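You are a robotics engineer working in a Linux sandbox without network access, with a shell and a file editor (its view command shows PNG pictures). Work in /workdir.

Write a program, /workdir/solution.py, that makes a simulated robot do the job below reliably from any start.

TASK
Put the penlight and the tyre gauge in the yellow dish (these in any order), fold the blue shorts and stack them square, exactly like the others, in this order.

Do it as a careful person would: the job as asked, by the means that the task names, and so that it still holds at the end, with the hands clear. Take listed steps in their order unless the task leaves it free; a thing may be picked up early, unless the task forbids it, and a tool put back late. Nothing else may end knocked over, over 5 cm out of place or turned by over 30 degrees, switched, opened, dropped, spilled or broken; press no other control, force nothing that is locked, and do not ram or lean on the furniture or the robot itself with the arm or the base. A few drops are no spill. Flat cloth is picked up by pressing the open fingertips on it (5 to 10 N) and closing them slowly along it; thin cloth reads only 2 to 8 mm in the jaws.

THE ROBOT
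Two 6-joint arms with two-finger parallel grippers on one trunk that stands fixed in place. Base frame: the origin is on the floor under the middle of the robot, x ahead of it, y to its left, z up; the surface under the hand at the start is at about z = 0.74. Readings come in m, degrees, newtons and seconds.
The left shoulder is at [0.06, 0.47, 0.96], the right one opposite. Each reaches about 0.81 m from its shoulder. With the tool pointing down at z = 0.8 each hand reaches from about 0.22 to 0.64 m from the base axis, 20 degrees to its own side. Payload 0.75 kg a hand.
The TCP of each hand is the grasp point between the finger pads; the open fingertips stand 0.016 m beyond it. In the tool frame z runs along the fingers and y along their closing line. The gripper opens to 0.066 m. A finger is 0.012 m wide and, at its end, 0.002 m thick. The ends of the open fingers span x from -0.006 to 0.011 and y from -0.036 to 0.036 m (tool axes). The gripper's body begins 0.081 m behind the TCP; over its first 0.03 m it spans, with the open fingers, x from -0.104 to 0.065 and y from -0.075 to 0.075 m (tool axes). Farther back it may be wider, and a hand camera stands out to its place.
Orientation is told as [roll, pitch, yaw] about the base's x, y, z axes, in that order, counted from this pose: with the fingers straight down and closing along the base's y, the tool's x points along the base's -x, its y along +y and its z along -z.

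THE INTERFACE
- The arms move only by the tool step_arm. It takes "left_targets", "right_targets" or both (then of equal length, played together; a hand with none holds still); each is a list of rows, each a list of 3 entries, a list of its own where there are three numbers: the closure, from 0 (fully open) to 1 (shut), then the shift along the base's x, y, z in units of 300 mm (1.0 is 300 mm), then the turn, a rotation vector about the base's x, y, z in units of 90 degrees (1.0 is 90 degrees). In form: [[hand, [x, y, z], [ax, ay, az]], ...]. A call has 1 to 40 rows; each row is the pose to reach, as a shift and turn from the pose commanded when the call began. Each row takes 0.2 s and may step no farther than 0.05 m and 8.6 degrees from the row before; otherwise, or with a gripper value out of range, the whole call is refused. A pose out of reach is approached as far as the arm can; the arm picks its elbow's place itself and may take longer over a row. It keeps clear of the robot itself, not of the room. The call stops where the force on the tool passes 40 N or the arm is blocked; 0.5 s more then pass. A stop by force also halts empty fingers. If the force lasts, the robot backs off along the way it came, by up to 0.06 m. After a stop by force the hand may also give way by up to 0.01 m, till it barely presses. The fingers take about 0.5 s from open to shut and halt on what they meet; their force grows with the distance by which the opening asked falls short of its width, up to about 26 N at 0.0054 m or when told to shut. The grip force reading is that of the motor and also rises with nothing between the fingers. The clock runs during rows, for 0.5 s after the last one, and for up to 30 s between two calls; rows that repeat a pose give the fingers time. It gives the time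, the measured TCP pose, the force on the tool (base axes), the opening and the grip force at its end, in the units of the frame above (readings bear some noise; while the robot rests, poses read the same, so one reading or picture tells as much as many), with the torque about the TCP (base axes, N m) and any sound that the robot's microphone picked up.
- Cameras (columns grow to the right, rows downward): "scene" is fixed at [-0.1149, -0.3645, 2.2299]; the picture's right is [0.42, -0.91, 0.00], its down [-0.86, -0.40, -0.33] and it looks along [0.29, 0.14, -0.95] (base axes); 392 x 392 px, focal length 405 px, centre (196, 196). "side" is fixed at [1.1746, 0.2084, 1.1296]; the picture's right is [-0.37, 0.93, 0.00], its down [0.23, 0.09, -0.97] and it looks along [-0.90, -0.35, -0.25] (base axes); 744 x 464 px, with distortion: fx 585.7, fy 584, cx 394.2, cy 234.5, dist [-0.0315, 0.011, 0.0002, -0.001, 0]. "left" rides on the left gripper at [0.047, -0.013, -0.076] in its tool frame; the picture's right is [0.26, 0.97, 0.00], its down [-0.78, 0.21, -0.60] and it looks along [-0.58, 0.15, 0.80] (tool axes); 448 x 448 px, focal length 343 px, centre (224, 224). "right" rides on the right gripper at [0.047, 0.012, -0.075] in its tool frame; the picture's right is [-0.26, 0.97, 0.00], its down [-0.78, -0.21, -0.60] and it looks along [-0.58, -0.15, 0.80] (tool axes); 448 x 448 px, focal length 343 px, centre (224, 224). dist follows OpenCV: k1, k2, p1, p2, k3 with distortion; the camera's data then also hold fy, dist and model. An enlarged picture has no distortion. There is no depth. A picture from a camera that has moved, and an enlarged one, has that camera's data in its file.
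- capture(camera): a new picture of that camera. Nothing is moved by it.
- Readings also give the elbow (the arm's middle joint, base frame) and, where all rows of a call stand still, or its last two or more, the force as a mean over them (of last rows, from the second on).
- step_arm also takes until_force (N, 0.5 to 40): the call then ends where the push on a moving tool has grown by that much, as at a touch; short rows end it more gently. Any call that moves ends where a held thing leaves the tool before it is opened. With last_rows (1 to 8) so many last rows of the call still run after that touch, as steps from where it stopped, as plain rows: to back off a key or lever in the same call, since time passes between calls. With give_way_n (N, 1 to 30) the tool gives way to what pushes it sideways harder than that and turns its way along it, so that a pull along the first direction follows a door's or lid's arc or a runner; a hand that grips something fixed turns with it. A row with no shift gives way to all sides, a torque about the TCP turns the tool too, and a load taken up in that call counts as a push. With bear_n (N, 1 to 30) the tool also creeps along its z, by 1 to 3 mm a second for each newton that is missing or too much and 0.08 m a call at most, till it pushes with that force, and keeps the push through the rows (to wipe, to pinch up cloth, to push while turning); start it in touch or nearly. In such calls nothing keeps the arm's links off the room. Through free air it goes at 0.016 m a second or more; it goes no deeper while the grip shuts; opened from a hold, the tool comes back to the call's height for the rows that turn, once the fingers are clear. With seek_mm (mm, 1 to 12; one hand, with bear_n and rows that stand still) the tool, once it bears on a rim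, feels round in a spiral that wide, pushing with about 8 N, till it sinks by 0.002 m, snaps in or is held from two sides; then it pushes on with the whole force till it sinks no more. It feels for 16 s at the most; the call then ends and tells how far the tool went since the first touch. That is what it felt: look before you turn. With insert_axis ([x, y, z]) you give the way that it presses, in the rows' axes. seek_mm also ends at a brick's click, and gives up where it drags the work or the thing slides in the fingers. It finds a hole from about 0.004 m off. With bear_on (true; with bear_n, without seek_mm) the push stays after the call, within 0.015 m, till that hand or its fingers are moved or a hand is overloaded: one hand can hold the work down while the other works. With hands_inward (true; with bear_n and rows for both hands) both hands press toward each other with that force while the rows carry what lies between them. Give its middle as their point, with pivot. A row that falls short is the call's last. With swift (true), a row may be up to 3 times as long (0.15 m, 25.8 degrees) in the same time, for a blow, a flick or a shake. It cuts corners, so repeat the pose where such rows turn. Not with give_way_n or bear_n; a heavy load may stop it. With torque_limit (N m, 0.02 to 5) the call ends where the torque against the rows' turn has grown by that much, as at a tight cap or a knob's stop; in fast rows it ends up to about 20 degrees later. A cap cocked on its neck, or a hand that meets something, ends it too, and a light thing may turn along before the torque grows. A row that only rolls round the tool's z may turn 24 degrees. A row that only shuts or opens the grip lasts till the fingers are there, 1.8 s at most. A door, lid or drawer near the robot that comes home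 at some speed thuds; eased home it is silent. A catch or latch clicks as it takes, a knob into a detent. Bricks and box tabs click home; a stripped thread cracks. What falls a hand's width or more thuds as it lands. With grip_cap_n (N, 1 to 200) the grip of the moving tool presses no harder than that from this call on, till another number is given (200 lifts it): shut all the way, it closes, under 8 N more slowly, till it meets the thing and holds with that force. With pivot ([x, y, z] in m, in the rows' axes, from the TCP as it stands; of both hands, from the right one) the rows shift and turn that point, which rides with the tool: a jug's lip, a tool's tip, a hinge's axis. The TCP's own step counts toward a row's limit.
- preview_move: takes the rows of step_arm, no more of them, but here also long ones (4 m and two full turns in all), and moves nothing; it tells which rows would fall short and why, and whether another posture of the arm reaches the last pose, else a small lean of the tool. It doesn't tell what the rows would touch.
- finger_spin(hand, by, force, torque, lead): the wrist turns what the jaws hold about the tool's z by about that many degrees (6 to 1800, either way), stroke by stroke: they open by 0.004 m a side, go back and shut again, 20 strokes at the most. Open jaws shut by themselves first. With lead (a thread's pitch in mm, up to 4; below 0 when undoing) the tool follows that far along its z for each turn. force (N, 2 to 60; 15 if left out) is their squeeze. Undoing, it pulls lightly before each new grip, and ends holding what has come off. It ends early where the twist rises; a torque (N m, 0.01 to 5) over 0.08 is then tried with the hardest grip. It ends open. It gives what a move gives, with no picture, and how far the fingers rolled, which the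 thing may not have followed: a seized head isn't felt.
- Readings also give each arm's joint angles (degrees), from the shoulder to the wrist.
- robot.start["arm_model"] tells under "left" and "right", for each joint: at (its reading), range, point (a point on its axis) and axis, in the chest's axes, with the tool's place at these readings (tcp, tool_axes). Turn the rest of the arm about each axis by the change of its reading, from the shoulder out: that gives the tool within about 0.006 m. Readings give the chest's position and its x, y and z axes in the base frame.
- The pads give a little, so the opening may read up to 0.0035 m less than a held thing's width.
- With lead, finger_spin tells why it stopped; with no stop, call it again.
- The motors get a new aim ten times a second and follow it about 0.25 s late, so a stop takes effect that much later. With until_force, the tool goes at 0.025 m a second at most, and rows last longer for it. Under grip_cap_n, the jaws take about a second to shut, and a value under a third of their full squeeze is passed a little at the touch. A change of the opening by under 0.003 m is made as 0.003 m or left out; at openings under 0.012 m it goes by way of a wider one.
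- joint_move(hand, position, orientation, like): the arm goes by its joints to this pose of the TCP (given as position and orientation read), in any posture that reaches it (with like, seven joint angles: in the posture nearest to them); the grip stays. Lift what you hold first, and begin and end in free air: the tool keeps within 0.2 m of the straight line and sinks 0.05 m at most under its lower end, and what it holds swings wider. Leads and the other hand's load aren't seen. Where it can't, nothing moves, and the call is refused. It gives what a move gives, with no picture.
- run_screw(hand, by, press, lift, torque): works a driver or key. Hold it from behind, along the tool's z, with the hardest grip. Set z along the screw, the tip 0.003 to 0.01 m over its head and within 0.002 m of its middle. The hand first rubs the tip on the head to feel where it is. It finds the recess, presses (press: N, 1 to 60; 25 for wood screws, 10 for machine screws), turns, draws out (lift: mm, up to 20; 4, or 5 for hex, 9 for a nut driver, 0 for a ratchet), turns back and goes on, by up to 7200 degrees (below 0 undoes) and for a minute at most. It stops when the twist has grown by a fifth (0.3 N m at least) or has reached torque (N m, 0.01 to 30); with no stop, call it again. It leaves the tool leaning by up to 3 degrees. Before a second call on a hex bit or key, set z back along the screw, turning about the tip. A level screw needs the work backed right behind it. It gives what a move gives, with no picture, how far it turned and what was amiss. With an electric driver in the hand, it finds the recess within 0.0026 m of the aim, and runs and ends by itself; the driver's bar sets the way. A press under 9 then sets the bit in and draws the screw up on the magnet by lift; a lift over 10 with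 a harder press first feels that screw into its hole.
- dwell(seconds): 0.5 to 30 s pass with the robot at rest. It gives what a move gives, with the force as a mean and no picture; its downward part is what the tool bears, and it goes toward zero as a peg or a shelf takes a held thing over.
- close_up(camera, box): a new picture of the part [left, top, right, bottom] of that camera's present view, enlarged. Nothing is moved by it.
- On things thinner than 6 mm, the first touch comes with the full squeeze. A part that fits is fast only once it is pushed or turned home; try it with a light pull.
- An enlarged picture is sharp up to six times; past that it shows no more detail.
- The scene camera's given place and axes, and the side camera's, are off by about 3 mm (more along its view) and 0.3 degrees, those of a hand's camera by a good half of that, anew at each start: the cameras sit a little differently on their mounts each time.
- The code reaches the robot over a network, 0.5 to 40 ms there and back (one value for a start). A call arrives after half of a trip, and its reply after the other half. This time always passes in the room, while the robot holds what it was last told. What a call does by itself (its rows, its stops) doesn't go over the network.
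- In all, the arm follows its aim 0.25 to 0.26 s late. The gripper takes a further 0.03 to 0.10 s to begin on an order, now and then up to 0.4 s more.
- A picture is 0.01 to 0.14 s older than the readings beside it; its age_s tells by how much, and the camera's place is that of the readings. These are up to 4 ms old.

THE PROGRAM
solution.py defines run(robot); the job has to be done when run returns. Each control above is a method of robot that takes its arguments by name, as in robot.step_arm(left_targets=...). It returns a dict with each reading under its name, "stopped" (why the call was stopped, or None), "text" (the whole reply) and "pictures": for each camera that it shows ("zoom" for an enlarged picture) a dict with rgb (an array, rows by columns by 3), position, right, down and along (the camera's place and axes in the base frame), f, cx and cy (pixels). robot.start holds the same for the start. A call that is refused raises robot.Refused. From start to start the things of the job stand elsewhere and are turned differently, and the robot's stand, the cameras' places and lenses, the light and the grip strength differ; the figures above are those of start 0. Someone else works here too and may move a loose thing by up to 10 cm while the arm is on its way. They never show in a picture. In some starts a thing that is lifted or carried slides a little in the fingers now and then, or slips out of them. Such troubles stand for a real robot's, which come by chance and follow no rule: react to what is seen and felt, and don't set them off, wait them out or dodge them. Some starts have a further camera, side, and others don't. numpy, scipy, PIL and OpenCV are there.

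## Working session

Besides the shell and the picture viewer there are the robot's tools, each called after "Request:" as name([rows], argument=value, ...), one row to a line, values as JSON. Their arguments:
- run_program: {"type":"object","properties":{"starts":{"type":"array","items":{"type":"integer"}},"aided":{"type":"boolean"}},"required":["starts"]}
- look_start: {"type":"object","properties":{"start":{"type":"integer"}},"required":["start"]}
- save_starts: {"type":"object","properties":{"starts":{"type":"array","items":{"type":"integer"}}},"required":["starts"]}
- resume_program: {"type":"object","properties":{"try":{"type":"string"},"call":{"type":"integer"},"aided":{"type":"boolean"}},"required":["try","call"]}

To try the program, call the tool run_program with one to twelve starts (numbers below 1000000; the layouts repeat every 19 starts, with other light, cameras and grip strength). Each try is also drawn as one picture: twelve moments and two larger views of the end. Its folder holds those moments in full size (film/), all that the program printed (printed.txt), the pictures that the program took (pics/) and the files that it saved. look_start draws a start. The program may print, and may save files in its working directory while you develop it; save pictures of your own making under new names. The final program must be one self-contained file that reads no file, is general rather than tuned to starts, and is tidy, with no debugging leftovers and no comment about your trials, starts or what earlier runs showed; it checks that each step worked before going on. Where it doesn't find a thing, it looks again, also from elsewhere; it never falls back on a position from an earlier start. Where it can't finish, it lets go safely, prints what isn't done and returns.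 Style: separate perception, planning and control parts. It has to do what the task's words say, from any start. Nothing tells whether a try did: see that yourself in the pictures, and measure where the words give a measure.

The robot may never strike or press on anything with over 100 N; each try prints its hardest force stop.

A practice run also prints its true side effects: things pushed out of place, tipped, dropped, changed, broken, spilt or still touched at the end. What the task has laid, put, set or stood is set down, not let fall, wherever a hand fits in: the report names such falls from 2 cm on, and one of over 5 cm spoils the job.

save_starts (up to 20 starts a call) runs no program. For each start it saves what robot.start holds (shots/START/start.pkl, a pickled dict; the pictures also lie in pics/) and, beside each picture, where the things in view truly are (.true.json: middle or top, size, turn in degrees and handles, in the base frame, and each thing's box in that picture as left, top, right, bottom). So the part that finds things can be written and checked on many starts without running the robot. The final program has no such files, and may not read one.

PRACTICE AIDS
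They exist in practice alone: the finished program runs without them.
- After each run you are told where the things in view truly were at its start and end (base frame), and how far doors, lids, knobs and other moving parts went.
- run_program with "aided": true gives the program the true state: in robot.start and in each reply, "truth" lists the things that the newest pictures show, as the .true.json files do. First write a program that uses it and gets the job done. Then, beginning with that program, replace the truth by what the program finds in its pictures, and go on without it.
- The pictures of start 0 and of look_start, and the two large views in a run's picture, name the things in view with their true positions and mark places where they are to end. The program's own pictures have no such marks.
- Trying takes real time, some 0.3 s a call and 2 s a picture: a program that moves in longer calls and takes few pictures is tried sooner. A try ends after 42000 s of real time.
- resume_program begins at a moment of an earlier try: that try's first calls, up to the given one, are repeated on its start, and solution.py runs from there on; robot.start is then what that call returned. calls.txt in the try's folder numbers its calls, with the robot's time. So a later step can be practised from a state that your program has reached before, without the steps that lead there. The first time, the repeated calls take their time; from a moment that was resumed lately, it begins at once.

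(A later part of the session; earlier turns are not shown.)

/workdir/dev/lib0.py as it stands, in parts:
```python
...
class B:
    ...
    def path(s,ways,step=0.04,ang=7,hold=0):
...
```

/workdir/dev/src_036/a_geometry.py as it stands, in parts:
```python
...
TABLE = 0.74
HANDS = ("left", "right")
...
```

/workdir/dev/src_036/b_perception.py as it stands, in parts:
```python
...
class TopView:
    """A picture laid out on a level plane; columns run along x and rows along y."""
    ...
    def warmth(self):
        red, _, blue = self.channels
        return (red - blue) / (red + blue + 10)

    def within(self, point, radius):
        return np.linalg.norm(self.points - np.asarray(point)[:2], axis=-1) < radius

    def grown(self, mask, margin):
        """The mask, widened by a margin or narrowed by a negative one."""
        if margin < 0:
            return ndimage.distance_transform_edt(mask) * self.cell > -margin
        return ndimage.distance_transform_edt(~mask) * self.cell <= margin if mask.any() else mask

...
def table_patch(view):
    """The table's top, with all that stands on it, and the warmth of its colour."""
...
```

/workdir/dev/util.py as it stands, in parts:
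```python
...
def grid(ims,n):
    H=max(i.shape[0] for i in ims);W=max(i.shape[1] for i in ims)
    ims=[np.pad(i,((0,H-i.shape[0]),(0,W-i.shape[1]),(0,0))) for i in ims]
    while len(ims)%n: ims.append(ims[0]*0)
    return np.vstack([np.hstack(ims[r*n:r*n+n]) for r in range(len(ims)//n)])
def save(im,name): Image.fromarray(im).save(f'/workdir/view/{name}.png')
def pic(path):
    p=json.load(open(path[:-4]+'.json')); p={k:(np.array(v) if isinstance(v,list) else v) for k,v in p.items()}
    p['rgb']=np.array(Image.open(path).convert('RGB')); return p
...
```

```bash
cd /workdir && cat src/d_tshorts.py
```

```text
# ----------------------------------------------------------------------------
# The job: the shorts
# ----------------------------------------------------------------------------

WIDE_HOLD = {"left": -20, "right": 20}
TWO_LAYERS = 0.00315


class Spreader:
    """Gets the shorts from a heap, or from a fold gone wrong, to a hold on both ends of their waistband."""

    def __init__(self, workplace):
        self.workplace = workplace
        self.arms, self.hands, self.cameras = workplace.arms, workplace.hands, workplace.cameras
        self.front = workplace.table.front

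    def take_waistband(self):
        """Hands the shorts on by their farthest corners till they trail from both legs, and then takes the waistband."""
        hands, newest = self.hands, "left"
        self.take_first_corner()
        for _ in range(12):
            if not hands.both_hold():
                newest = self.take_lowest_corner()
                continue
            ends, tip = self.draw_out() if self.spreads_wide() else (None, None)
            if ends and self.take_waist_ends(self.draw_in()):
                return
            if tip and not ends:
                newest = "left" if tip.point[1] > 0 else "right"
                hands.release([newest])
                self.pinch_tip(newest, tip)
            elif hands.both_hold():
                self.hand_over(newest)
        raise Setback("the waistband is not found")

    def gather(self):
        """Leaves the cloth in one hand at most, and tells which."""
        arms, hands = self.arms, self.hands
        holding = list(filter(hands.holds_cloth, HANDS))
        if len(holding) == 2:
            self.hand_over("left")
        for hand in HANDS:
            if hand not in holding and not arms.is_parked(hand):
                hands.release([hand])
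        arms.park()
        return holding[0] if holding else None

    def hand_over(self, keeper):
        """Lets the cloth hang from one hand, and frees the other where the cloth has little way to swing."""
        other, span, x = OTHER[keeper], self.hands.span(), self.front + 0.09
        self.arms.carry({**reaching(keeper, (x, 0.09 * SIDE[keeper], TABLE + 0.6), 80),
                         **reaching(other, (x, (0.2 * span + 0.04) * SIDE[other], TABLE + 0.6 - 0.65 * span), 0)})
        self.arms.set_closure([other], closure_for(0.045), hold=2)
        self.arms.park([other])

    def take_anywhere(self, hand, point, ground):
        point = at(point, ground + 0.007)
        self.hands.hover({hand: Pinch(point, 0.0, 0.045, 90)}, height=0.08)
        if not self.hands.pinch({hand: point}, level=False):
            raise Setback("the shorts are not caught")

    def pick_up(self):
        """Takes the loose shorts near their edge with the hand that reaches them better, and tells which."""
        view, cloth = self.workplace.look_at_shorts(self.workplace.find_shorts(), 0.4)
        points = view.points[view.grown(cloth, -0.025) & (view.points[..., 0] > self.front)]
        hand, point = min(((hand, point) for hand in HANDS for point in points[::20]),
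                          key=lambda choice: abs(distance(choice[1], SHOULDER[choice[0]]) - 0.45))
        self.take_anywhere(hand, point, TABLE)
        return hand

    def raise_clear(self, hand):
        """Lifts the cloth straight up from where the hand holds it, and on till it hangs free."""
        arms = self.arms
        start = arms.position(hand)
        arms.carry({hand: (at(start, max(start[2], TABLE + 0.36)), yaw_of(arms.aim[hand].axes))})
        self.hands.tighten([hand])
        arms.carry(reaching(hand, (0.5, (0.25 if hand == "left" else -0.1), TABLE + 0.65), 60))

    def correction(self, hand, corner):
        """The say that a hovering hand's own camera has in where a corner lies."""
        seen = tip_near(self.cameras.hand_view(hand, corner, 0.07, TABLE + 0.01), corner)
        return at(seen.point - corner, 0) / 2 if seen else np.zeros(3)

    def pinch_tip(self, hand, tip):
        point = at(tip.point + 0.017 * tip.inward, TABLE + 0.004)
        try:
            self.hands.hover({hand: Pinch(point, heading(tip.inward) + 35 * SIDE[hand], 0.045, 40)}, height=0.05)
        except Setback:
            return False
        return self.pinch_or_leave(hand, point + self.correction(hand, tip.point))

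    def pinch_or_leave(self, hand, point):
        if self.hands.pinch({hand: point}, level=False):
            return True
        self.hands.release([hand])
        self.arms.park([hand])
        return False

    # The first corner

    def take_first_corner(self):
        """Takes an end of the waistband with the left hand, if it is known where one lies."""
        corner, self.workplace.waist_corner = self.workplace.waist_corner, None
        if corner is not None:
            self.take_corner_from_table(corner)
        elif not self.gather() and touches(self.workplace.tray, self.workplace.find_shorts(), 0.0):
            any(map(self.take_corner_from_tray, (False, True)))

    def take_corner_from_table(self, expected):
        """Pinches the outermost end of the waistband so narrowly that the other end stays out, should it lie beneath."""
        hands, inset = self.hands, 0.017
        hands.leave_lying()
        for thickest in (0.0046, 0.0046, 0.007):
            view, cloth = self.workplace.look_at_shorts(expected.origin, 0.2, cell=0.0015)
            tip = outermost_tip(cloth_tips(view, cloth, view.seen, 0.016), expected)
            if tip is None or touches(self.workplace.tray, tip.point, 0.01):
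                break
            point = at(tip.point + inset * tip.inward, TABLE + 0.004)
            hands.hover({"left": Pinch(point, expected.angle + 90, 0.02 + inset, 40, (0.0,))}, height=0.05)
            caught = hands.pinch({"left": point + self.correction("left", tip.point)}, level=False)
            if caught and self.arms.opening("left") < thickest:
                break
            inset += -0.006 if caught else 0.007
            hands.leave_lying()

    def take_corner_from_tray(self, by_hand):
        tray, z = self.workplace.look_at_tray(), TABLE + 0.012
        view = self.cameras.top_view(tray.frame.origin, 0.2, z, 0.0012)
        wall = tray.frame.world([(-0.1, tray.width / 2), (0, tray.width / 2)])
        if by_hand or not view.sample(view.framed, wall).all():
            view = self.workplace.view_by_hand(wall.mean(axis=0), 0.15, z)
        tips = cloth_tips(view, largest_patch(view.coloured("blue")), view.seen, 0.014)
        if not tips:
            return False
        corner = max(tips, key=lambda tip: tray.frame.local(tip.point) @ (-0.35, 1)).point
        inset = 0.026 * unit(tray.frame.world((0.02, 0.01)) - corner)
        self.hands.hover({"left": Pinch(at(corner + inset, z - 0.005), tray.frame.angle + 90, 0.045, 10)}, height=0.05)
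        seen = tip_near(self.cameras.hand_view("left", corner, 0.07, z), corner)
        return seen is not None and self.pinch_or_leave("left", at(seen.point + inset, z - 0.005))

    # From corner to corner

    def take_lowest_corner(self):
        """Lets the shorts hang from one hand, tries to take their lowest corner with the other, and names that one."""
        holder = self.gather() or self.pick_up()
        if self.arms.position(holder)[2] < TABLE + 0.5:
            self.raise_clear(holder)
        tail = self.hands.holds_cloth(holder) and self.draw_out_tail(holder)
        if tail:
            self.pinch_tip(OTHER[holder], tail)
        else:
            self.put_down()
        return OTHER[holder]

    def spreads_wide(self):
        """Lifts both pinches, and tells whether the cloth lets them part wider than the shorts are long."""
        frame = Frame(np.array([self.front + 0.12, 0.0]), 0.0)
        self.arms.carry(*two_handed(frame, self.hands.span() / 2, [(0, 0.42)], WIDE_HOLD))
        self.hands.tighten(HANDS)
        return self.hands.stretch(0.6) > 0.55 and self.hands.both_hold()

    def draw_out_tail(self, holder):
        """Brushes the hanging shorts over the table, ever lower, till their lowest corner trails; gives it or None."""
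        x, side = max(0.36, self.workplace.table.near + 0.1), SIDE[holder]
        for height in (0.55, 0.47, 0.39, 0.31, 0.23, 0.15):
            start = -side * leftmost_reach(x, 0.585 if height > 0.5 else 0.63)
            self.arms.carry(reaching(holder, (x, start, TABLE + height + 0.18), 100), hold=4)
            self.arms.carry(reaching(holder, (x, 0.3 * side, TABLE + height), 70), step=0.035)
            view = self.cameras.top_view((x, 0.03 * side), 0.23, TABLE + 0.005, 0.0015)
            beneath = self.workplace.on_table(view) & (np.abs(view.points[..., 0] - x) < 0.13)
            tail = farthest_tip(view, self.workplace.beside_pile(view) & beneath, (0.0, -side))
            if tail and tail.point[0] < self.front:
                x = min(x + 0.07, 0.51)
            elif tail and side * tail.point[1] < 0.12 and distance(tail.point, SHOULDER[OTHER[holder]]) < 0.685:
                return tail
        return None

    def look_at_trail(self, way):
        """The waistband's ends, if it trails this way along x, and the corner that trails most."""
        view, cloth = self.workplace.look_at_shorts((0.5, TRAIL.origin[1]), cell=0.0015)
        tips = [tip for tip in cloth_tips(view, cloth, view.seen)
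                if way * (tip.point[0] - 0.54) > -0.03 and tip.point[0] > self.front and abs(tip.point[1]) < 0.3]
        return trailing_waist_ends(view, cloth, tips, way), max(tips, key=lambda tip: way * tip.point[0], default=None)

    def draw_out(self):
        """Draws the shorts away from the robot with both hands, and tells what trails."""
        edge = self.front + 0.055
        stations = drawing_out(edge, LENGTH) + [(min(edge + 0.42, room_ahead(TRAIL, 0.25, FAR_REACH)), 0.04)]
        self.hands.lay(two_handed(TRAIL, 0.25, stations, WIDE_HOLD, TABLE + 0.02))
        return self.look_at_trail(-1)

    def draw_in(self):
        """Draws the shorts towards the robot by their legs, lets go and gives the waistband's ends or None."""
        self.hands.lay(two_handed(TRAIL, 0.25, DRAWING_IN, WIDE_HOLD))
        self.hands.release(HANDS)
        return self.look_at_trail(1)[0]

    def take_waist_ends(self, ends):
        """Pinches the waistband across both side seams and lifts it; tells whether it hangs taut between the hands."""
        if ends is None:
            return False
        hands, angle = self.hands, frame_between(ends).angle
        inward = {hand: -SIDE[hand] * left_of(direction(angle)) for hand in HANDS}
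        points = {hand: at(ends[hand] + 0.006 * inward[hand] - 0.02 * direction(angle), TABLE + 0.004) for hand in HANDS}
        hands.hover({hand: Pinch(points[hand], angle + 90, 0.04, 10) for hand in HANDS}, height=0.05)
        points = {hand: points[hand] + self.correction(hand, ends[hand]) for hand in HANDS}
        if not hands.pinch(points, 0.002, {hand: 0.008 * inward[hand] for hand in HANDS}) and not hands.both_hold():
            return False
        self.arms.carry({hand: ((0.46, 0.15 * SIDE[hand], TABLE + 0.56), WIDE_HOLD[hand]) for hand in HANDS})
        hands.tighten(HANDS)
        return 0.3 < hands.stretch(0.395) < 0.385 and hands.both_hold()

    # Out of the way

    def take_off_pile(self):
        """Moves the shorts from the pile's top, or from near it, to the left, and keeps hold of them."""
        if self.gather() == "right":
            self.put_down()
        if not self.hands.holds_cloth("left"):
            try:
                self.take_anywhere("left", self.workplace.find_shorts(), TABLE)
            except Setback:
                self.take_anywhere("left", self.workplace.pile.world((0.09, -0.07)), PILE_TOP)
        self.raise_clear("left")
        self.arms.carry(*(reaching("left", (self.front + 0.16, y, TABLE + height), lean)
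                          for y, height, lean in ((0.22, 0.6, 60), (0.3, 0.05, 0))))

    def put_down(self):
        """Lays what is held in the middle of the table, well away from its edge."""
        hand = self.gather()
        if hand:
            self.raise_clear(hand)
            if self.arms.carry(*(reaching(hand, (self.front + ahead, y * SIDE[hand], TABLE + height), lean)
                                 for ahead, y, height, lean in ((0.14, 0.05, 0.6, 80), (0.24, 0.12, 0.05, 0)))):
                self.hands.release([hand])


class Folder:
    """Lays the shorts out from their waistband, folds them twice and stacks them."""

    def __init__(self, workplace):
        self.workplace = workplace
        self.arms, self.hands, self.cameras = workplace.arms, workplace.hands, workplace.cameras
        self.near, self.front = workplace.table.near, workplace.table.front
        self.allowance = np.array([0.001, 0.003])

    def note_corner(self, frame, point, way):
        """Remembers where an end of the waistband lies and which way it runs, in case the folding has to begin anew."""
        self.workplace.waist_corner = Frame(frame.world(point), frame.angle + way)

    # Folding lengthwise

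    def look_at_hems(self):
        view, cloth = self.workplace.look_at_shorts((self.front + 0.2, FOLDING_LINE), z=TABLE + 0.005)
        return view, cloth, inner_hem_corners(view, cloth, Frame(np.array([self.front + 0.05, FOLDING_LINE]), 180.0))

    def lay_flat(self):
        """Draws the shorts out on the table till their legs end side by side; gives the frame between the waistband's ends."""
        frame, half = Frame(np.array([0.0, FOLDING_LINE]), 0.0), self.hands.span() / 2
        hems, drop, room = self.near + 0.045, LENGTH, room_ahead(frame, half, FAR_REACH + 0.005)
        for again in range(3):
            if again:
                self.arms.carry(*two_handed(frame, half, [(0.55, LENGTH + 0.1)], WIDE_HOLD))
            self.hands.lay(two_handed(frame, half, outward_lay(hems, room, drop), WIDE_HOLD))
            corners = self.look_at_hems()[2]
            if corners is None or corners[:, 0].min() < self.near + 0.015:
                hems += 0.012
            elif corners[:, 0].mean() > 0.425:
                drop -= 0.025
            elif np.ptp(corners[:, 0]) < 0.035 + 0.01 * again:
                waist = frame_between(self.hands.holds())
                self.hands.release(HANDS)
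                self.note_corner(waist, (-0.015, half), -90)
                return waist
        raise Setback("the shorts do not lie flat")

    def take_hems(self, corners):
        """Pinches the inner corners of both legs together, first closing the gap between them."""
        hands, trusted, misses = self.hands, 0.09, 0
        for attempt in range(7):
            middle = corners.mean(axis=0)
            skew = np.clip(np.degrees(np.arctan2(corners[0, 0] - corners[1, 0], 0.06)), -30, 30)
            hands.hover({"right": Pinch(at(middle + (0.018, 0), TABLE + 0.004), 90 + skew, FULL_OPENING, 10)}, 90, height=0.06)
            view = self.cameras.hand_view("right", middle, 0.11, TABLE + 0.005)
            seen = inner_hem_corners(view, view.coloured("blue"), Frame(middle, 180.0))
            if seen is not None and distance(seen.mean(axis=0), middle) < trusted:
                corners = seen
            if distance(corners.mean(axis=0), middle) > 0.025:
                continue
            (x, y), gap, trusted = corners.mean(axis=0), corners[1, 1] - corners[0, 1], 0.022
            point = at((max(x + 0.018, self.near + 0.02), y), TABLE + 0.004)
            if gap > (0.022 if attempt < 2 or attempt % 2 else 0.045):
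                corners = self.close_gap(corners, point)
                continue
            if hands.pinch({"right": point}, 0.003, lift=0.04):
                return
            hands.put_back({"right": point}, {"right": closure_for(0.05)})
            misses += 1
            if misses == 3:
                break
        raise Setback("the legs' ends are not caught")

    def close_gap(self, corners, point):
        """Draws the legs' ends together, or one of them if the fingers do not span the gap; tells where they should be now."""
        arms, hands = self.arms, self.hands
        gap = corners[1, 1] - corners[0, 1]
        one_sided = gap > 0.05
        point = point - (0, one_sided * (gap - 0.042) / 2, 0)
        opening = max(FULL_OPENING + 0.008 - gap, 0.025)
        hands.press({"right": point}, level=True)
        arms.set_closure(["right"], closure_for(opening))
        arms.settle({"right": hands.tool_place("right", point) + 0.04 * UP}, 0.02)
        return corners + np.outer((1, one_sided - 1), (0, (FULL_OPENING - opening) / 2))

    def take_waist_middle(self, edge, angle, pleat):
        """Pinches both layers in the waistband's middle, and lifts a pleat out of the shorts."""
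        arms, hands, ahead = self.arms, self.hands, direction(angle)
        point = at(edge - max(0.03, 1.25 * (distance(edge, SHOULDER["left"]) - 0.7)) * ahead, TABLE + 0.004)
        hands.hover({"left": Pinch(point, angle + 90, 0.045, 20)}, 90, height=0.06)
        for again in range(5):
            if hands.pinch({"left": point}, TWO_LAYERS, level=not again):
                hands.tighten(["left"])
                arms.carry({"left": (point + min(0.04 + 0.9 * pleat, 0.15) * UP, yaw_of(arms.aim["left"].axes))}, step=0.03)
                if arms.opening("left") > TWO_LAYERS:
                    return
            # The lower layer lags behind, so the upper one is set back onto it.
            point -= at(0.016 * ahead, 0)
            hands.put_back({"left": point}, {"left": closure_for(0.045)})
        raise Setback("the waistband's middle is not caught")

    def take_centre_line(self, waist):
        view, cloth, corners = self.look_at_hems()
        if corners is None:
            raise Setback("the shorts do not lie flat")
        edge = edge_point(view, cloth, waist, (-0.08, 0), 0, 0.12)
        self.take_waist_middle(edge, waist.angle, max(LENGTH - 0.02 - distance(edge, corners.mean(axis=0)), 0.0))
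        self.take_hems(corners)

    def halve(self, waist):
        """Lifts the flat shorts by their centre line and lays them down doubled, across the table."""
        arms, hands = self.arms, self.hands
        self.take_centre_line(waist)
        self.workplace.waist_corner = None
        yaws = {hand: wrapped(yaw_of(arms.aim[hand].axes) + 90) for hand in HANDS}
        lay = Frame(np.array([max(self.near + 0.035, 0.275), 0.0]), 0.0)
        arms.carry(*(two_handed(Frame(np.array([x, FOLDING_LINE - 0.02]), angle), half, [(0, height)], yaws)[0]
                     for x, angle, half, height in ((0.43, -70, 0.16, 0.27), (0.45, -35, 0.18, 0.33), (0.5, 0, 0.19, 0.37))))
        half = hands.stretch(0.45) / 2
        hands.lay(two_handed(lay, half, inward_lay(0.285, min(0.455, room_ahead(lay, half, 0.745))), yaws))
        hands.release(HANDS)
        self.note_corner(lay, (0.17, half + 0.013), 180)

    # Folding across

    def take_cross_fold(self):
        """Pinches all layers of the halved shorts at both ends of the second fold."""
        view, cloth = self.workplace.look_at_shorts((self.front + 0.13, 0.0))
        strip, misfit = measure_strip(view, cloth)
        if misfit > 0.0085:
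            raise Setback("the shorts are not halved neatly")
        along, slant = cross_fold({along: strip_edge(view, cloth, strip, along, 1) for along in (0.36, 0.4, 0.44)})
        points = {}
        for hand, inset in (("left", 0.026), ("right", 0.043)):
            across = strip_edge(view, cloth, strip, along, -SIDE[hand]) + SIDE[hand] * inset
            points[hand] = at(strip.world((along + slant * (across - 0.135), across)), TABLE + 0.007)
        line = frame_between(points).angle
        self.hands.hover({hand: Pinch(points[hand], line, FULL_OPENING, 60) for hand in HANDS}, -90, height=0.05)
        deeper = {hand: -0.012 * SIDE[hand] * left_of(direction(line)) for hand in HANDS}
        if not self.hands.pinch(points, 0.004, deeper, lift=0.06, force=18.0, tug=True):
            raise Setback("the cross fold is not caught")

    def held_line(self):
        """The frame between the hands, half their distance, and their yaws in that frame."""
        frame = frame_between(self.hands.holds())
        return frame, self.hands.span() / 2, {hand: yaw_of(self.arms.aim[hand].axes) - frame.angle for hand in HANDS}

    def fold_across(self):
        """Lifts the halved shorts by the cross fold and lays them down doubled, without letting go."""
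        self.take_cross_fold()
        self.workplace.waist_corner = None
        held, half, yaws = self.held_line()
        self.arms.carry(*(two_handed(Frame(held.origin + (ahead, 0), angle), half, [(0, height)], yaws)[0]
                          for ahead, angle, height in ((0, 90, 0.2), (0.015, 75, 0.31), (0.045, 45, 0.33), (0.09, 0, 0.34))))
        half = self.hands.stretch(0.26) / 2
        lay = Frame(np.array([max(self.near + 0.02, 0.3), 0.01]), 0.0)
        self.hands.lay(two_handed(lay, half, inward_lay(0.265, min(0.435, room_ahead(lay, half, 0.745))), yaws))

    def set_aside(self, stacking):
        """Slides the folded shorts to the left, where the left hand keeps its hold, and checks them."""
        _, half, yaws = self.held_line()
        aside = waiting_place(self.workplace.table, stacking, half)
        self.arms.carry(*two_handed(aside, half, [(0, self.arms.aim["right"].position[2] - TABLE), (0, 0.03)], yaws), step=0.03)
        hold = self.hands.fingertips("right")
        self.hands.release(["right"])
        self.note_corner(aside, (0.225, -0.058), 90)
        return self.check_pack(aside, hold)

    def check_pack(self, aside, hold):
        """The rectangle round the folded shorts, and where the right hand can take them again."""
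        view, cloth = self.workplace.look_at_shorts(aside.world((0.1, 0)), 0.26, TABLE + 0.015, 0.0015)
        arm = (view.warmth() < 0.4 * self.workplace.warmth) & ~view.coloured("blue") & self.workplace.on_table(view)
        pack, misfit = measure_pack(view, cloth, view.grown(view.grown(arm, -0.004), 0.006), aside.angle)
        if misfit > 0.012 or not (0.252 < pack.length < 0.3 and 0.289 < pack.width < 0.335):
            raise Setback("the shorts are not folded neatly")
        edge = edge_point(view, cloth, pack.frame, pack.frame.local(hold) + (0.03, 0), 180)
        return pack, edge + 0.016 * direction(pack.frame.angle)

    # Stacking

    def lay_on_pile(self, pack, hold):
        """Lifts the folded shorts by their fold and lays them on the pile; tells where they were let go."""
        arms, hands, pile = self.arms, self.hands, self.workplace.pile
        ahead, point = direction(pack.frame.angle), at(hold, TABLE + 0.008)
        left = hands.fingertips("left")
        hands.hover({"right": Pinch(point, pack.frame.angle, 0.056, 35)}, height=0.05)
        if not hands.pinch({"right": point}, 0.0042, {"right": 0.005 * ahead}):
            raise Setback("the folded shorts are not caught")
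        self.workplace.waist_corner = None
        goals = {hand: pile.world(STACK.frame.world(pack.frame.local(place) + self.allowance))
                 for hand, place in (("left", left), ("right", hold + 0.01 * ahead))}
        lay = frame_between(goals)
        held, half, yaws = self.held_line()
        arms.carry(*two_handed(held, half, [(0.02, 0.1), (0.05, 0.25), (0.05, 0.34)], yaws))
        arms.carry(*two_handed(lay, half, [(0.15, 0.37)], yaws))
        half = hands.stretch(0.26) / 2 - 0.002
        lay = Frame(Frame(goals["left"], lay.angle).world((0, -half)), lay.angle)
        room = room_ahead(lay, half, 0.745)
        places = two_handed(lay, half, [(min(ahead, room), height) for ahead, height in PILE_LAY], yaws, PILE_TOP + 0.006)
        hands.lay(places)
        arms.settle({hand: place[0] for hand, place in places[-1].items()}, 0.005)
        holds = hands.holds()
        hands.release(HANDS)
        return holds

    def lies_square(self):
        """Whether the shorts keep within the pile's edges; the next lay allows for what stands out."""
        self.arms.park()
        pile = self.workplace.pile
        overhang = measure_overhang(self.cameras.top_view(pile.world(PILE_MIDDLE), 0.27, PILE_TOP + 0.006, 0.0015), pile, STACK)
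        self.allowance += 0.6 * np.subtract(*overhang.clip(0))
        return overhang.max() < 0.014

    def take_back(self, holds):
        """Takes the stacked shorts again by the places where they were let go."""
        line = frame_between(holds).angle
        points = {hand: at(hold[:2] - 0.008 * direction(line), PILE_TOP + 0.008) for hand, hold in holds.items()}
        self.hands.hover({hand: Pinch(points[hand], line, 0.056, 35) for hand in HANDS}, height=0.05)
        if not self.hands.pinch(points, 0.0042, {hand: 0.005 * direction(line) for hand in HANDS}):
            raise Setback("the stacked shorts are not caught")
```

```bash
cd /workdir; ls dev; cat dev/t_209.py; cat dev/mk.sh dev/final.sh; ls; ls shots | wc -l
```

```text
base.py
dbg.py
ds_c.py
e1.py
e10.py
e11.py
e12.py
e13.py
e14.py
e15.py
e16.py
e17.py
e18.py
e19.py
e2.py
e20.py
e21.py
e22.py
e23.py
e24.py
e24base.py
e25.py
e3.py
e4.py
e5.py
e6.py
e7.py
e8.py
e9.py
ed.py
fake.py
final.sh
ft11.py
ft12.py
ft13.py
ft16.py
ft17.py
ft19.py
ft22.py
ft23.py
ft24.py
ft25.py
ft26.py
ft8.py
ft9.py
ids.py
kin_test.py
lg.sh
lib.py
lib0.py
mark.py
mk.sh
ov.sh
p33.py
piles.pkl
rows.py
show.py
src_031
src_032
src_033
src_034
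src_035
src_036
stages.py
t_209.py
t_att.py
t_band.py
t_band2.py
t_c.py
t_cd.py
t_chain.py
t_corner.py
t_dish.py
t_dish2.py
t_ends.py
t_evid0.py
t_evid1.py
t_evid2.py
t_flat.py
t_hang.py
t_hint.py
t_lay.py
t_loop.py
t_loop2.py
t_mid.py
t_neck.py
t_new.py
t_over.py
t_pack2.py
t_pack3.py
t_pack4.py
t_pat.py
t_pat2.py
t_pile.py
t_plan.py
t_push.py
t_push2.py
t_push3.py
t_re.py
t_rounds.py
t_second.py
t_sharp.py
t_shear.py
t_stack.py
t_stk.py
t_str.py
t_tails.py
t_things.py
t_tow.py
t_trail.py
t_trail2.py
t_trail3.py
t_tray.py
t_twist.py
t_union.py
t_waist.py
t_weak.py
t_x.py
tips.pkl
util.py
wrap.py
x21.py
exec(open('/workdir/dev/lib.py').read())
d='/workdir/runs/036_start209/pics/'
ov=TopView(pic(d+'003_scene.png'),(0.6,0.0),1.1,TABLE+0.01,0.004)
top,w=table_patch(ov)
xs,ys=ov.points[top].T
print(w,np.percentile(xs,.2),np.percentile(ys,99.8),np.percentile(ys,.2))
grey0=top&ov.seen&(ov.warmth()<0.6*w)
grey=ov.grown(grey0,-0.04)
print(ov.points[largest_patch(grey&(ov.points[...,1]>np.percentile(ys,99.8)-0.6))].mean(0))
ims=[show(ov,size=500),np.dstack([top*255,grey0*255,grey*255]).astype(np.uint8)]
cv2.imwrite('/workdir/view/a.png',np.hstack([cv2.resize(i,(550,550)) for i in [np.clip(ov.rgb,0,255).astype(np.uint8)[...,::-1],ims[1]]]))
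#!/bin/bash
cd /workdir; cat src/a_geometry.py src/a_plans.py src/b_*.py src/c_control.py src/d_*.py src/e_job.py dev/dbg.py dev/ids.py dev/$1 dev/wrap.py > solution.py; python3 -m py_compile solution.py
#!/bin/bash
cd /workdir; cat src/a_geometry.py src/a_plans.py src/b_*.py src/c_control.py src/d_*.py src/e_job.py > solution.py; python3 -m py_compile solution.py
__pycache__
dev
old
pics
runs
shots
solution.py
src
start0
view
19
```

```bash
cd /workdir && cat dev/lib.py dev/util.py dev/ed.py; cat dev/base.py
```

```text
import sys,glob,os,json,re; sys.path.insert(0,'/workdir/dev')
from util import load,truth,grid,save,pic
for _f in ['a_geometry','a_plans']+sorted(os.path.basename(x)[:-3] for x in glob.glob('/workdir/src/b_*.py')): exec(open(f'/workdir/src/{_f}.py').read())
np.set_printoptions(precision=3,suppress=True,linewidth=200)
def show(v,mask=None,pts=(),lines=(),txt='',size=None):
    "top view drawn with +x up, +y left"
    im=np.clip(v.rgb*(240/max(np.percentile(v.rgb,98),100)),0,255).astype(np.uint8)*v.seen[...,None].astype(np.uint8)
    if mask is not None: im[mask^ndimage.binary_erosion(mask)]=(255,255,0)
    im=np.ascontiguousarray(im.transpose(1,0,2)[::-1,::-1]); n=len(im); k=(size or n)/n
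    if size: im=cv2.resize(im,(size,size),interpolation=cv2.INTER_AREA if k<1 else cv2.INTER_LINEAR)
    px=lambda p:tuple(int(round(k*(n-0.5-c))) for c in v.pixels(p)[::-1])
    C=[(255,0,0),(0,255,0),(255,0,255),(0,255,255),(255,128,0),(255,255,255)]
    for j,p in enumerate(pts):
        if p is not None:
            for q in np.atleast_2d(p): cv2.circle(im,px(q),3,C[j%6],1)
    for j,l in enumerate(lines): cv2.polylines(im,[np.array([px(p) for p in l])],True,C[j%6],1)
    cv2.putText(im,txt,(2,12),0,0.42,(255,0,0),1); return im
import pickle,json,numpy as np,cv2
from PIL import Image
def load(i): return pickle.load(open(f'/workdir/shots/{i}/start.pkl','rb'))
def truth(i,cam='scene'):
    return {t['name']:t for t in json.load(open(f'/workdir/shots/{i}/pics/000_{cam}.true.json'))['things']}
def project(p,P):
    d=np.asarray(P,float)-np.asarray(p['position'])
    z=d@np.asarray(p['along']); x=d@np.asarray(p['right'])/z; y=d@np.asarray(p['down'])/z
    if p.get('dist') is not None:
        k1,k2,p1,p2,k3=p['dist']; r=x*x+y*y; k=1+k1*r+k2*r*r+k3*r**3
        x,y=x*k+2*p1*x*y+p2*(r+2*x*x),y*k+p1*(r+2*y*y)+2*p2*x*y
    return np.stack([p['cx']+p['f']*x,p['cy']+p.get('fy',p['f'])*y],-1)
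def ortho(p,x0=0.1,x1=1.1,y0=-1.0,y1=0.8,res=0.004,z=0.74):
    xs=np.arange(x1,x0,-res);ys=np.arange(y1,y0,-res)
    X,Y=np.meshgrid(xs,ys,indexing='ij')
    uv=project(p,np.stack([X,Y,np.full_like(X,z)],-1)).astype(np.float32)-0.5
    return cv2.remap(p['rgb'],uv[...,0],uv[...,1],cv2.INTER_CUBIC)
def grid(ims,n):
    H=max(i.shape[0] for i in ims);W=max(i.shape[1] for i in ims)
    ims=[np.pad(i,((0,H-i.shape[0]),(0,W-i.shape[1]),(0,0))) for i in ims]
    while len(ims)%n: ims.append(ims[0]*0)
    return np.vstack([np.hstack(ims[r*n:r*n+n]) for r in range(len(ims)//n)])
def save(im,name): Image.fromarray(im).save(f'/workdir/view/{name}.png')
def pic(path):
    p=json.load(open(path[:-4]+'.json')); p={k:(np.array(v) if isinstance(v,list) else v) for k,v in p.items()}
    p['rgb']=np.array(Image.open(path).convert('RGB')); return p
def back(p,uv,z):
    uv=np.asarray(uv,float); d=p['along']+((uv[...,0:1]-p['cx'])/p['f'])*p['right']+((uv[...,1:2]-p['cy'])/p['f'])*p['down']
    return p['position']+d*((z-p['position'][2])/d[...,2:3])
def sub(path,a,b,cnt=1):
    path='/workdir/src/'+path; s=open(path).read(); assert a in s,(path,a[:60]); open(path,'w').write(s.replace(a,b) if cnt==0 else s.replace(a,b,cnt))
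def between(path,a,b,new):
    path='/workdir/src/'+path; s=open(path).read(); i=s.index(a); j=s.index(b,i+1) if b else len(s); open(path,'w').write(s[:i]+new+s[j:])
spy_on('tip_near','inner_hem_corners','measure_strip','cross_fold','measure_pack','measure_overhang','outermost_tip','likeness','plan_drag','plan_push','stacking_place','farthest_tip','trailing_waist_ends')
def mark(cls,name,before=None,after=None):
    f=getattr(cls,name)
    def w(s,*a,**k):
        if before: log('STAGE',before)
        v=f(s,*a,**k)
        if after: log('STAGE',after,_show(v) if isinstance(v,(bool,np.bool_)) else '')
        return v
    setattr(cls,name,w)
mark(Job,'fold_and_stack','room'); mark(Spreader,'take_waistband','corner','hung'); mark(Spreader,'take_corner_from_table','retake','retaken'); mark(Spreader,'take_lowest_corner','tail'); mark(Spreader,'draw_out','trail'); mark(Spreader,'draw_in','drawin'); mark(Spreader,'take_waist_ends','ends','ended')
mark(Folder,'lay_flat','lay'); mark(Folder,'take_centre_line','flat','line')
mark(Folder,'halve',None,'halved'); mark(Folder,'check_pack','packed'); mark(Folder,'lay_on_pile','fetched','stacked'); mark(Job,'return_pile','push','pushed')
mark(Spreader,'take_off_pile','off'); mark(Folder,'take_back','back'); mark(Spreader,'put_down','down'); mark(Job,'check_dish','end')
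_att=Job.attempt
def attempt(s,step):
    def st():
        try: step()
        except (ValueError,IndexError):
            import traceback; log(traceback.format_exc()); raise
    v=_att(s,st)
    if v: log('SETBACK',v)
    return v
Job.attempt=attempt
_lo=Folder.lies_square
def lo(s):
    v=_lo(s)
    if 'side' in s.arms.robot.start['pictures']: s.cameras.picture('side')
    return v
Folder.lies_square=lo
_lp=Workplace.look_at_pile
def lp(s,*a):
    v=_lp(s,*a); log('   = pile',_show(v)); return v
Workplace.look_at_pile=lp
_st=Hands.stretch
def stretch(s,longest,pull=7.5):
    v=_st(s,longest,pull); log('   = span',longest,round(v,3))
    if longest in (0.395,): s.arms.robot.capture(camera='scene')
    return v
Hands.stretch=stretch
main=run
CAP=8200
_pl=Arms._play
def pl(s,*a):
    if time.time()-T0>CAP: raise KeyError('dev cap')
    return _pl(s,*a)
Arms._play=pl
_stack=Job.stack
def stack(s,x):
    _stack(s,x); log('STAGE square')
Job.stack=stack
```

```bash
cd /workdir && cat > dev/t_wb.py <<'EOF'
exec(open('/workdir/dev/lib.py').read())
import pickle
rows=[];ims=[]
for d in sorted(glob.glob('/workdir/runs/0[23]*_start*/')):
    fs=sorted(glob.glob(d+'pics/*_scene.png'))
    fs=[f for f in fs if 1<=int(os.path.basename(f)[:3])<=5]
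    if not fs: continue
    p=pic(fs[-1])
    ov=TopView(p,(0.6,0.0),1.1,TABLE+0.01,0.004)
    P=ov.points
    plat=ov.seen&(P[...,0]>-0.1)&(P[...,0]<0.14)&(np.abs(P[...,1])<0.35)
    tab=ov.seen&ov.within((0.75,0.0),0.2)
    a=np.median(ov.rgb[plat],axis=0); t=np.median(ov.rgb[tab],axis=0)
    g=a.mean()/a; tt=t*g
    w=lambda c:(c[0]-c[2])/(c[0]+c[2]+10)
    rows.append((w(t),os.path.basename(d[:-1]),plat.sum(),a,t,w(tt),tt/tt.mean(),fs[-1]))
rows.sort(key=lambda r:r[0])
for r in rows[:14]+rows[len(rows)//2-3:len(rows)//2+3]+rows[-10:]: print('%.3f'%r[0],r[1],r[2],r[3],r[4],'%.3f'%r[5],r[6])
print(len(rows),np.percentile([r[5] for r in rows],[0,5,25,50,75,95,100]))
save(grid([np.array(Image.open(r[7]).convert('RGB')) for r in rows[:4]+rows[-4:]],4),'a')
EOF
sed -i '1a from PIL import Image' dev/t_wb.py; python3 dev/t_wb.py
```

```text
0.040 036_start209 10500 [66.575 77.088 82.312] [175.826 185.146 161.814] 0.142 [1.13  1.028 0.841]
0.082 028_start108 10500 [63.    67.875 70.504] [172.875 170.566 145.94 ] 0.136 [1.124 1.029 0.848]
0.096 036_start216 10500 [62.647 64.219 67.72 ] [185.498 175.435 152.084] 0.133 [1.119 1.032 0.849]
0.101 025_start91 10500 [65.375 65.894 68.707] [208.722 194.795 169.36 ] 0.125 [1.112 1.03  0.858]
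0.106 032_start135 10500 [67.812 68.796 70.438] [214.875 202.951 172.875] 0.124 [1.109 1.032 0.859]
0.107 036_start212 10500 [72.063 76.768 77.083] [153.075 149.906 122.458] 0.139 [1.125 1.034 0.841]
0.112 035_start195 10500 [61.34  62.862 64.041] [167.562 158.069 132.688] 0.133 [1.12  1.031 0.849]
0.116 025_start83 10500 [65.406 66.6   66.452] [192.1   180.879 151.161] 0.123 [1.111 1.028 0.861]
0.117 031_start116 10500 [62.801 61.996 63.562] [212.688 194.677 167.105] 0.123 [1.11  1.029 0.861]
0.119 034_start176 10500 [75.008 76.01  77.106] [187.352 174.85  146.312] 0.133 [1.119 1.031 0.85 ]
0.122 025_start80 10500 [68.983 69.846 70.57 ] [182.748 171.189 141.935] 0.133 [1.118 1.034 0.848]
0.122 036_start222 10500 [62.803 62.789 62.65 ] [202.938 188.324 157.656] 0.121 [1.108 1.029 0.863]
0.122 024_start65 10500 [61.652 60.824 61.431] [208.562 191.824 162.006] 0.121 [1.106 1.031 0.862]
0.125 020_start40 10500 [73.125 72.427 73.318] [231.517 212.07  178.848] 0.127 [1.113 1.029 0.858]
0.153 028_start102 10500 [62.344 60.935 58.156] [208.902 189.164 152.294] 0.119 [1.108 1.026 0.866]
0.153 024_start57 10500 [64.328 62.094 60.656] [189.514 169.45  138.   ] 0.125 [1.112 1.03  0.859]
0.153 020_start43 10500 [71.    67.702 67.22 ] [185.64  164.344 135.094] 0.127 [1.112 1.033 0.855]
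0.153 021_start43 10500 [71.    67.718 67.219] [185.64  164.344 135.094] 0.127 [1.112 1.033 0.855]
0.153 022_start43 10500 [71.    67.721 67.25 ] [185.64  164.344 135.094] 0.127 [1.113 1.033 0.855]
0.153 025_start85 10500 [75.401 72.375 71.719] [196.    174.625 142.583] 0.129 [1.114 1.034 0.852]
0.191 024_start62 10500 [94.615 88.661 83.125] [190.156 164.813 127.453] 0.130 [1.116 1.032 0.852]
0.195 036_start218 10500 [89.75  83.659 77.147] [208.462 181.019 138.736] 0.124 [1.109 1.033 0.858]
0.196 036_start221 10500 [82.    76.062 71.375] [186.058 160.41  123.433] 0.131 [1.115 1.036 0.849]
0.199 032_start137 10500 [98.645 89.807 84.287] [214.332 182.219 141.614] 0.124 [1.108 1.035 0.857]
0.199 033_start154 10500 [64.594 59.158 54.538] [197.53  169.406 130.312] 0.119 [1.104 1.034 0.862]
0.202 025_start94 10500 [67.491 62.39  58.279] [151.805 130.303  99.   ] 0.134 [1.118 1.038 0.844]
0.204 024_start75 10500 [99.719 90.379 85.062] [201.448 170.211 131.603] 0.129 [1.112 1.037 0.852]
0.209 033_start170 10500 [84.73  78.213 71.79 ] [181.056 155.281 116.684] 0.131 [1.115 1.036 0.848]
0.232 034_start189 10500 [100.164  87.715  79.698] [210.819 172.5   129.611] 0.124 [1.108 1.035 0.856]
0.251 031_start115 10500 [91.616 77.271 68.969] [215.031 170.195 126.621] 0.119 [1.103 1.035 0.863]
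148 [0.112 0.116 0.121 0.126 0.131 0.135 0.142]
```

View /workdir/view/a.png

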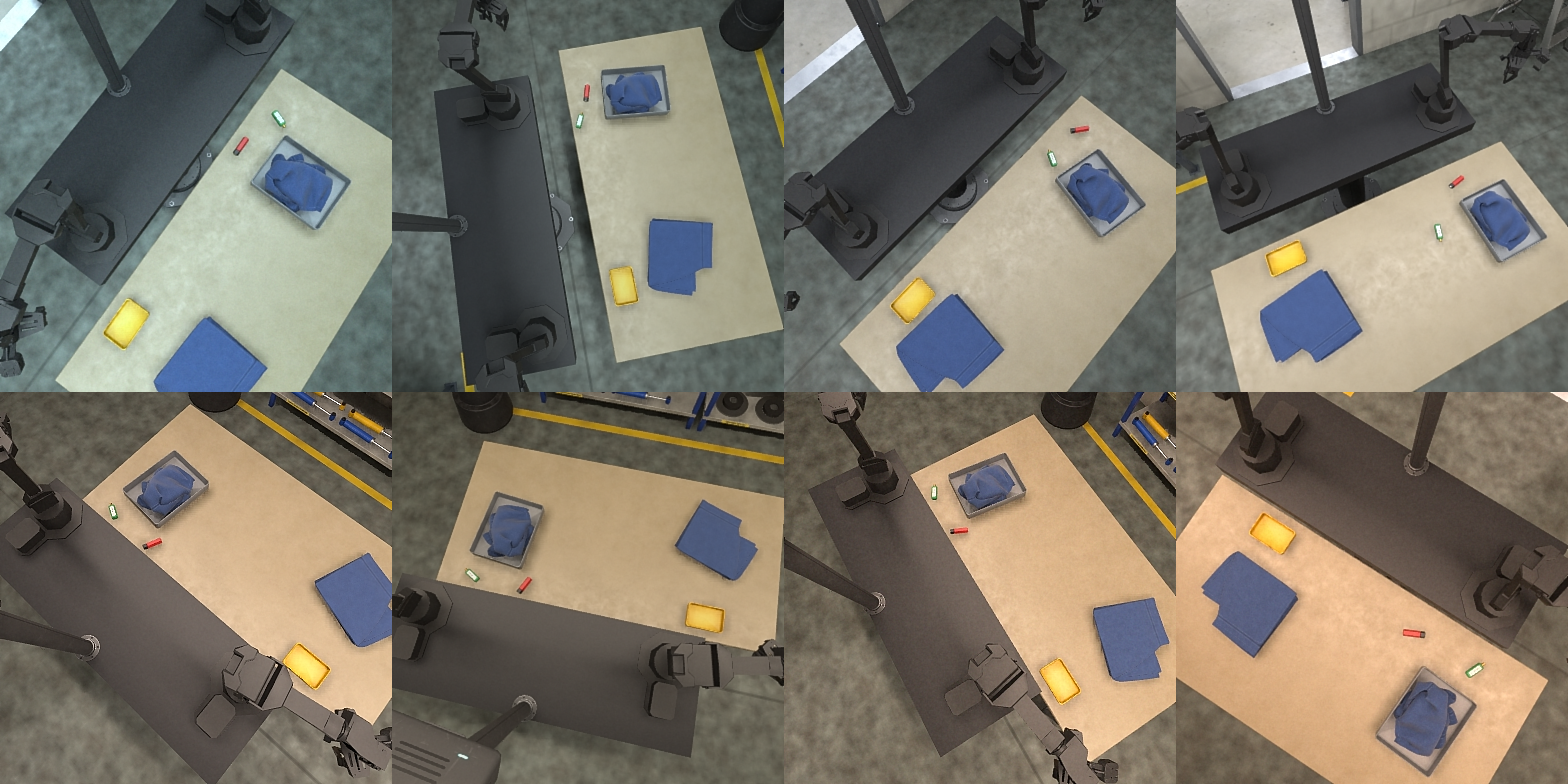

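```bash
cd /workdir && cat > dev/t_wb2.py <<'EOF'
exec(open('/workdir/dev/lib.py').read())
from PIL import Image
rows=[]
w=lambda c:(c[0]-c[2])/(c[0]+c[2]+10)
for d in sorted(glob.glob('/workdir/runs/0[23]*_start*/')):
    fs=sorted(glob.glob(d+'pics/*_scene.png'))
    fs=[f for f in fs if 1<=int(os.path.basename(f)[:3])<=5]
    if not fs: continue
    p=pic(fs[-1])
    ov=TopView(p,(0.6,0.0),1.1,TABLE+0.01,0.004)
    P=ov.points
    plat=ov.seen&(P[...,0]>-0.1)&(P[...,0]<0.14)&(np.abs(P[...,1])<0.35)
    a=np.median(ov.rgb[plat],axis=0); p['rgb']=p['rgb']*(a.mean()/a*(1.025,1,0.975))
    ov=TopView(p,(0.6,0.0),1.1,TABLE+0.01,0.004)
    top,u=table_patch(ov)
    bare=ov.grown(top&(np.abs(ov.warmth()-u)<0.04),-0.02)
    for h in HANDS:
        f=d+f'pics/000_{h}.png'
        if not os.path.exists(f): continue
        v=TopView(pic(f),(0.6,0.0),1.1,TABLE+0.01,0.004)
        m=v.seen&bare
        t=np.median(v.rgb[m],axis=0); s=np.median(ov.rgb[m],axis=0)
        rows.append((w(t),os.path.basename(d[:-1]),h,m.sum(),t,t/t.mean(),w(s),u,f))
rows.sort(key=lambda r:r[0])
for r in rows[:8]+rows[len(rows)//2-2:len(rows)//2+2]+rows[-8:]: print('%.3f'%r[0],*r[1:6],'%.3f %.3f'%r[6:8])
print(len(rows),np.percentile([r[0] for r in rows],[0,5,25,50,75,95,100]),min(r[3] for r in rows),np.percentile([r[4].max() for r in rows],[0,5,50,95,100]))
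save(grid([np.array(Image.open(r[-1]).convert('RGB').resize((350,350))) for r in rows[:4]+rows[-4:]],4),'a')
EOF
python3 dev/t_wb2.py
```

```text
0.098 033_start155 right 19415 [182.516 176.969 149.094] [1.077 1.044 0.879] 0.157 0.152
0.120 036_start213 left 7231 [192.906 181.315 150.406] [1.103 1.037 0.86 ] 0.144 0.142
0.124 035_start190 left 13789 [254.812 254.656 197.602] [1.081 1.08  0.838] 0.153 0.142
0.124 034_start184 right 19659 [186.821 174.021 144.375] [1.109 1.033 0.857] 0.144 0.141
0.127 035_start195 left 8069 [208.824 193.273 160.594] [1.113 1.03  0.856] 0.157 0.145
0.127 036_start209 right 21851 [162.898 154.56  125.016] [1.104 1.048 0.848] 0.155 0.151
0.129 024_start58 left 16253 [172.305 162.562 131.686] [1.108 1.045 0.847] 0.143 0.136
0.130 032_start151 left 8396 [220.812 206.    168.829] [1.112 1.038 0.85 ] 0.155 0.146
0.174 022_start47 left 11168 [194.275 172.656 135.205] [1.161 1.032 0.808] 0.153 0.146
0.174 020_start47 left 11169 [194.274 172.656 135.203] [1.161 1.032 0.808] 0.154 0.147
0.174 035_start202 right 19898 [188.219 166.806 130.888] [1.162 1.03  0.808] 0.143 0.142
0.174 032_start140 left 14994 [181.278 162.156 125.966] [1.159 1.036 0.805] 0.148 0.141
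0.220 025_start84 right 20373 [226.43  190.469 142.891] [1.213 1.021 0.766] 0.141 0.138
0.223 023_start12 right 19357 [201.859 166.625 126.422] [1.224 1.01  0.766] 0.150 0.142
0.223 032_start141 right 19710 [194.729 163.906 121.882] [1.216 1.023 0.761] 0.143 0.138
0.225 023_start8 left 19693 [196.125 163.191 122.203] [1.222 1.017 0.761] 0.150 0.142
0.226 031_start130 left 11543 [180.033 150.75  111.875] [1.22  1.022 0.758] 0.150 0.144
0.228 035_start197 right 23628 [195.923 163.108 121.336] [1.224 1.019 0.758] 0.146 0.136
0.230 032_start135 right 21028 [208.428 171.867 128.583] [1.229 1.013 0.758] 0.150 0.145
0.287 032_start137 left 12127 [222.156 167.062 120.719] [1.307 0.983 0.71 ] 0.152 0.140
296 [0.098 0.139 0.157 0.174 0.188 0.211 0.287] 4816 [149.281 165.219 189.205 220.962 254.812]
```

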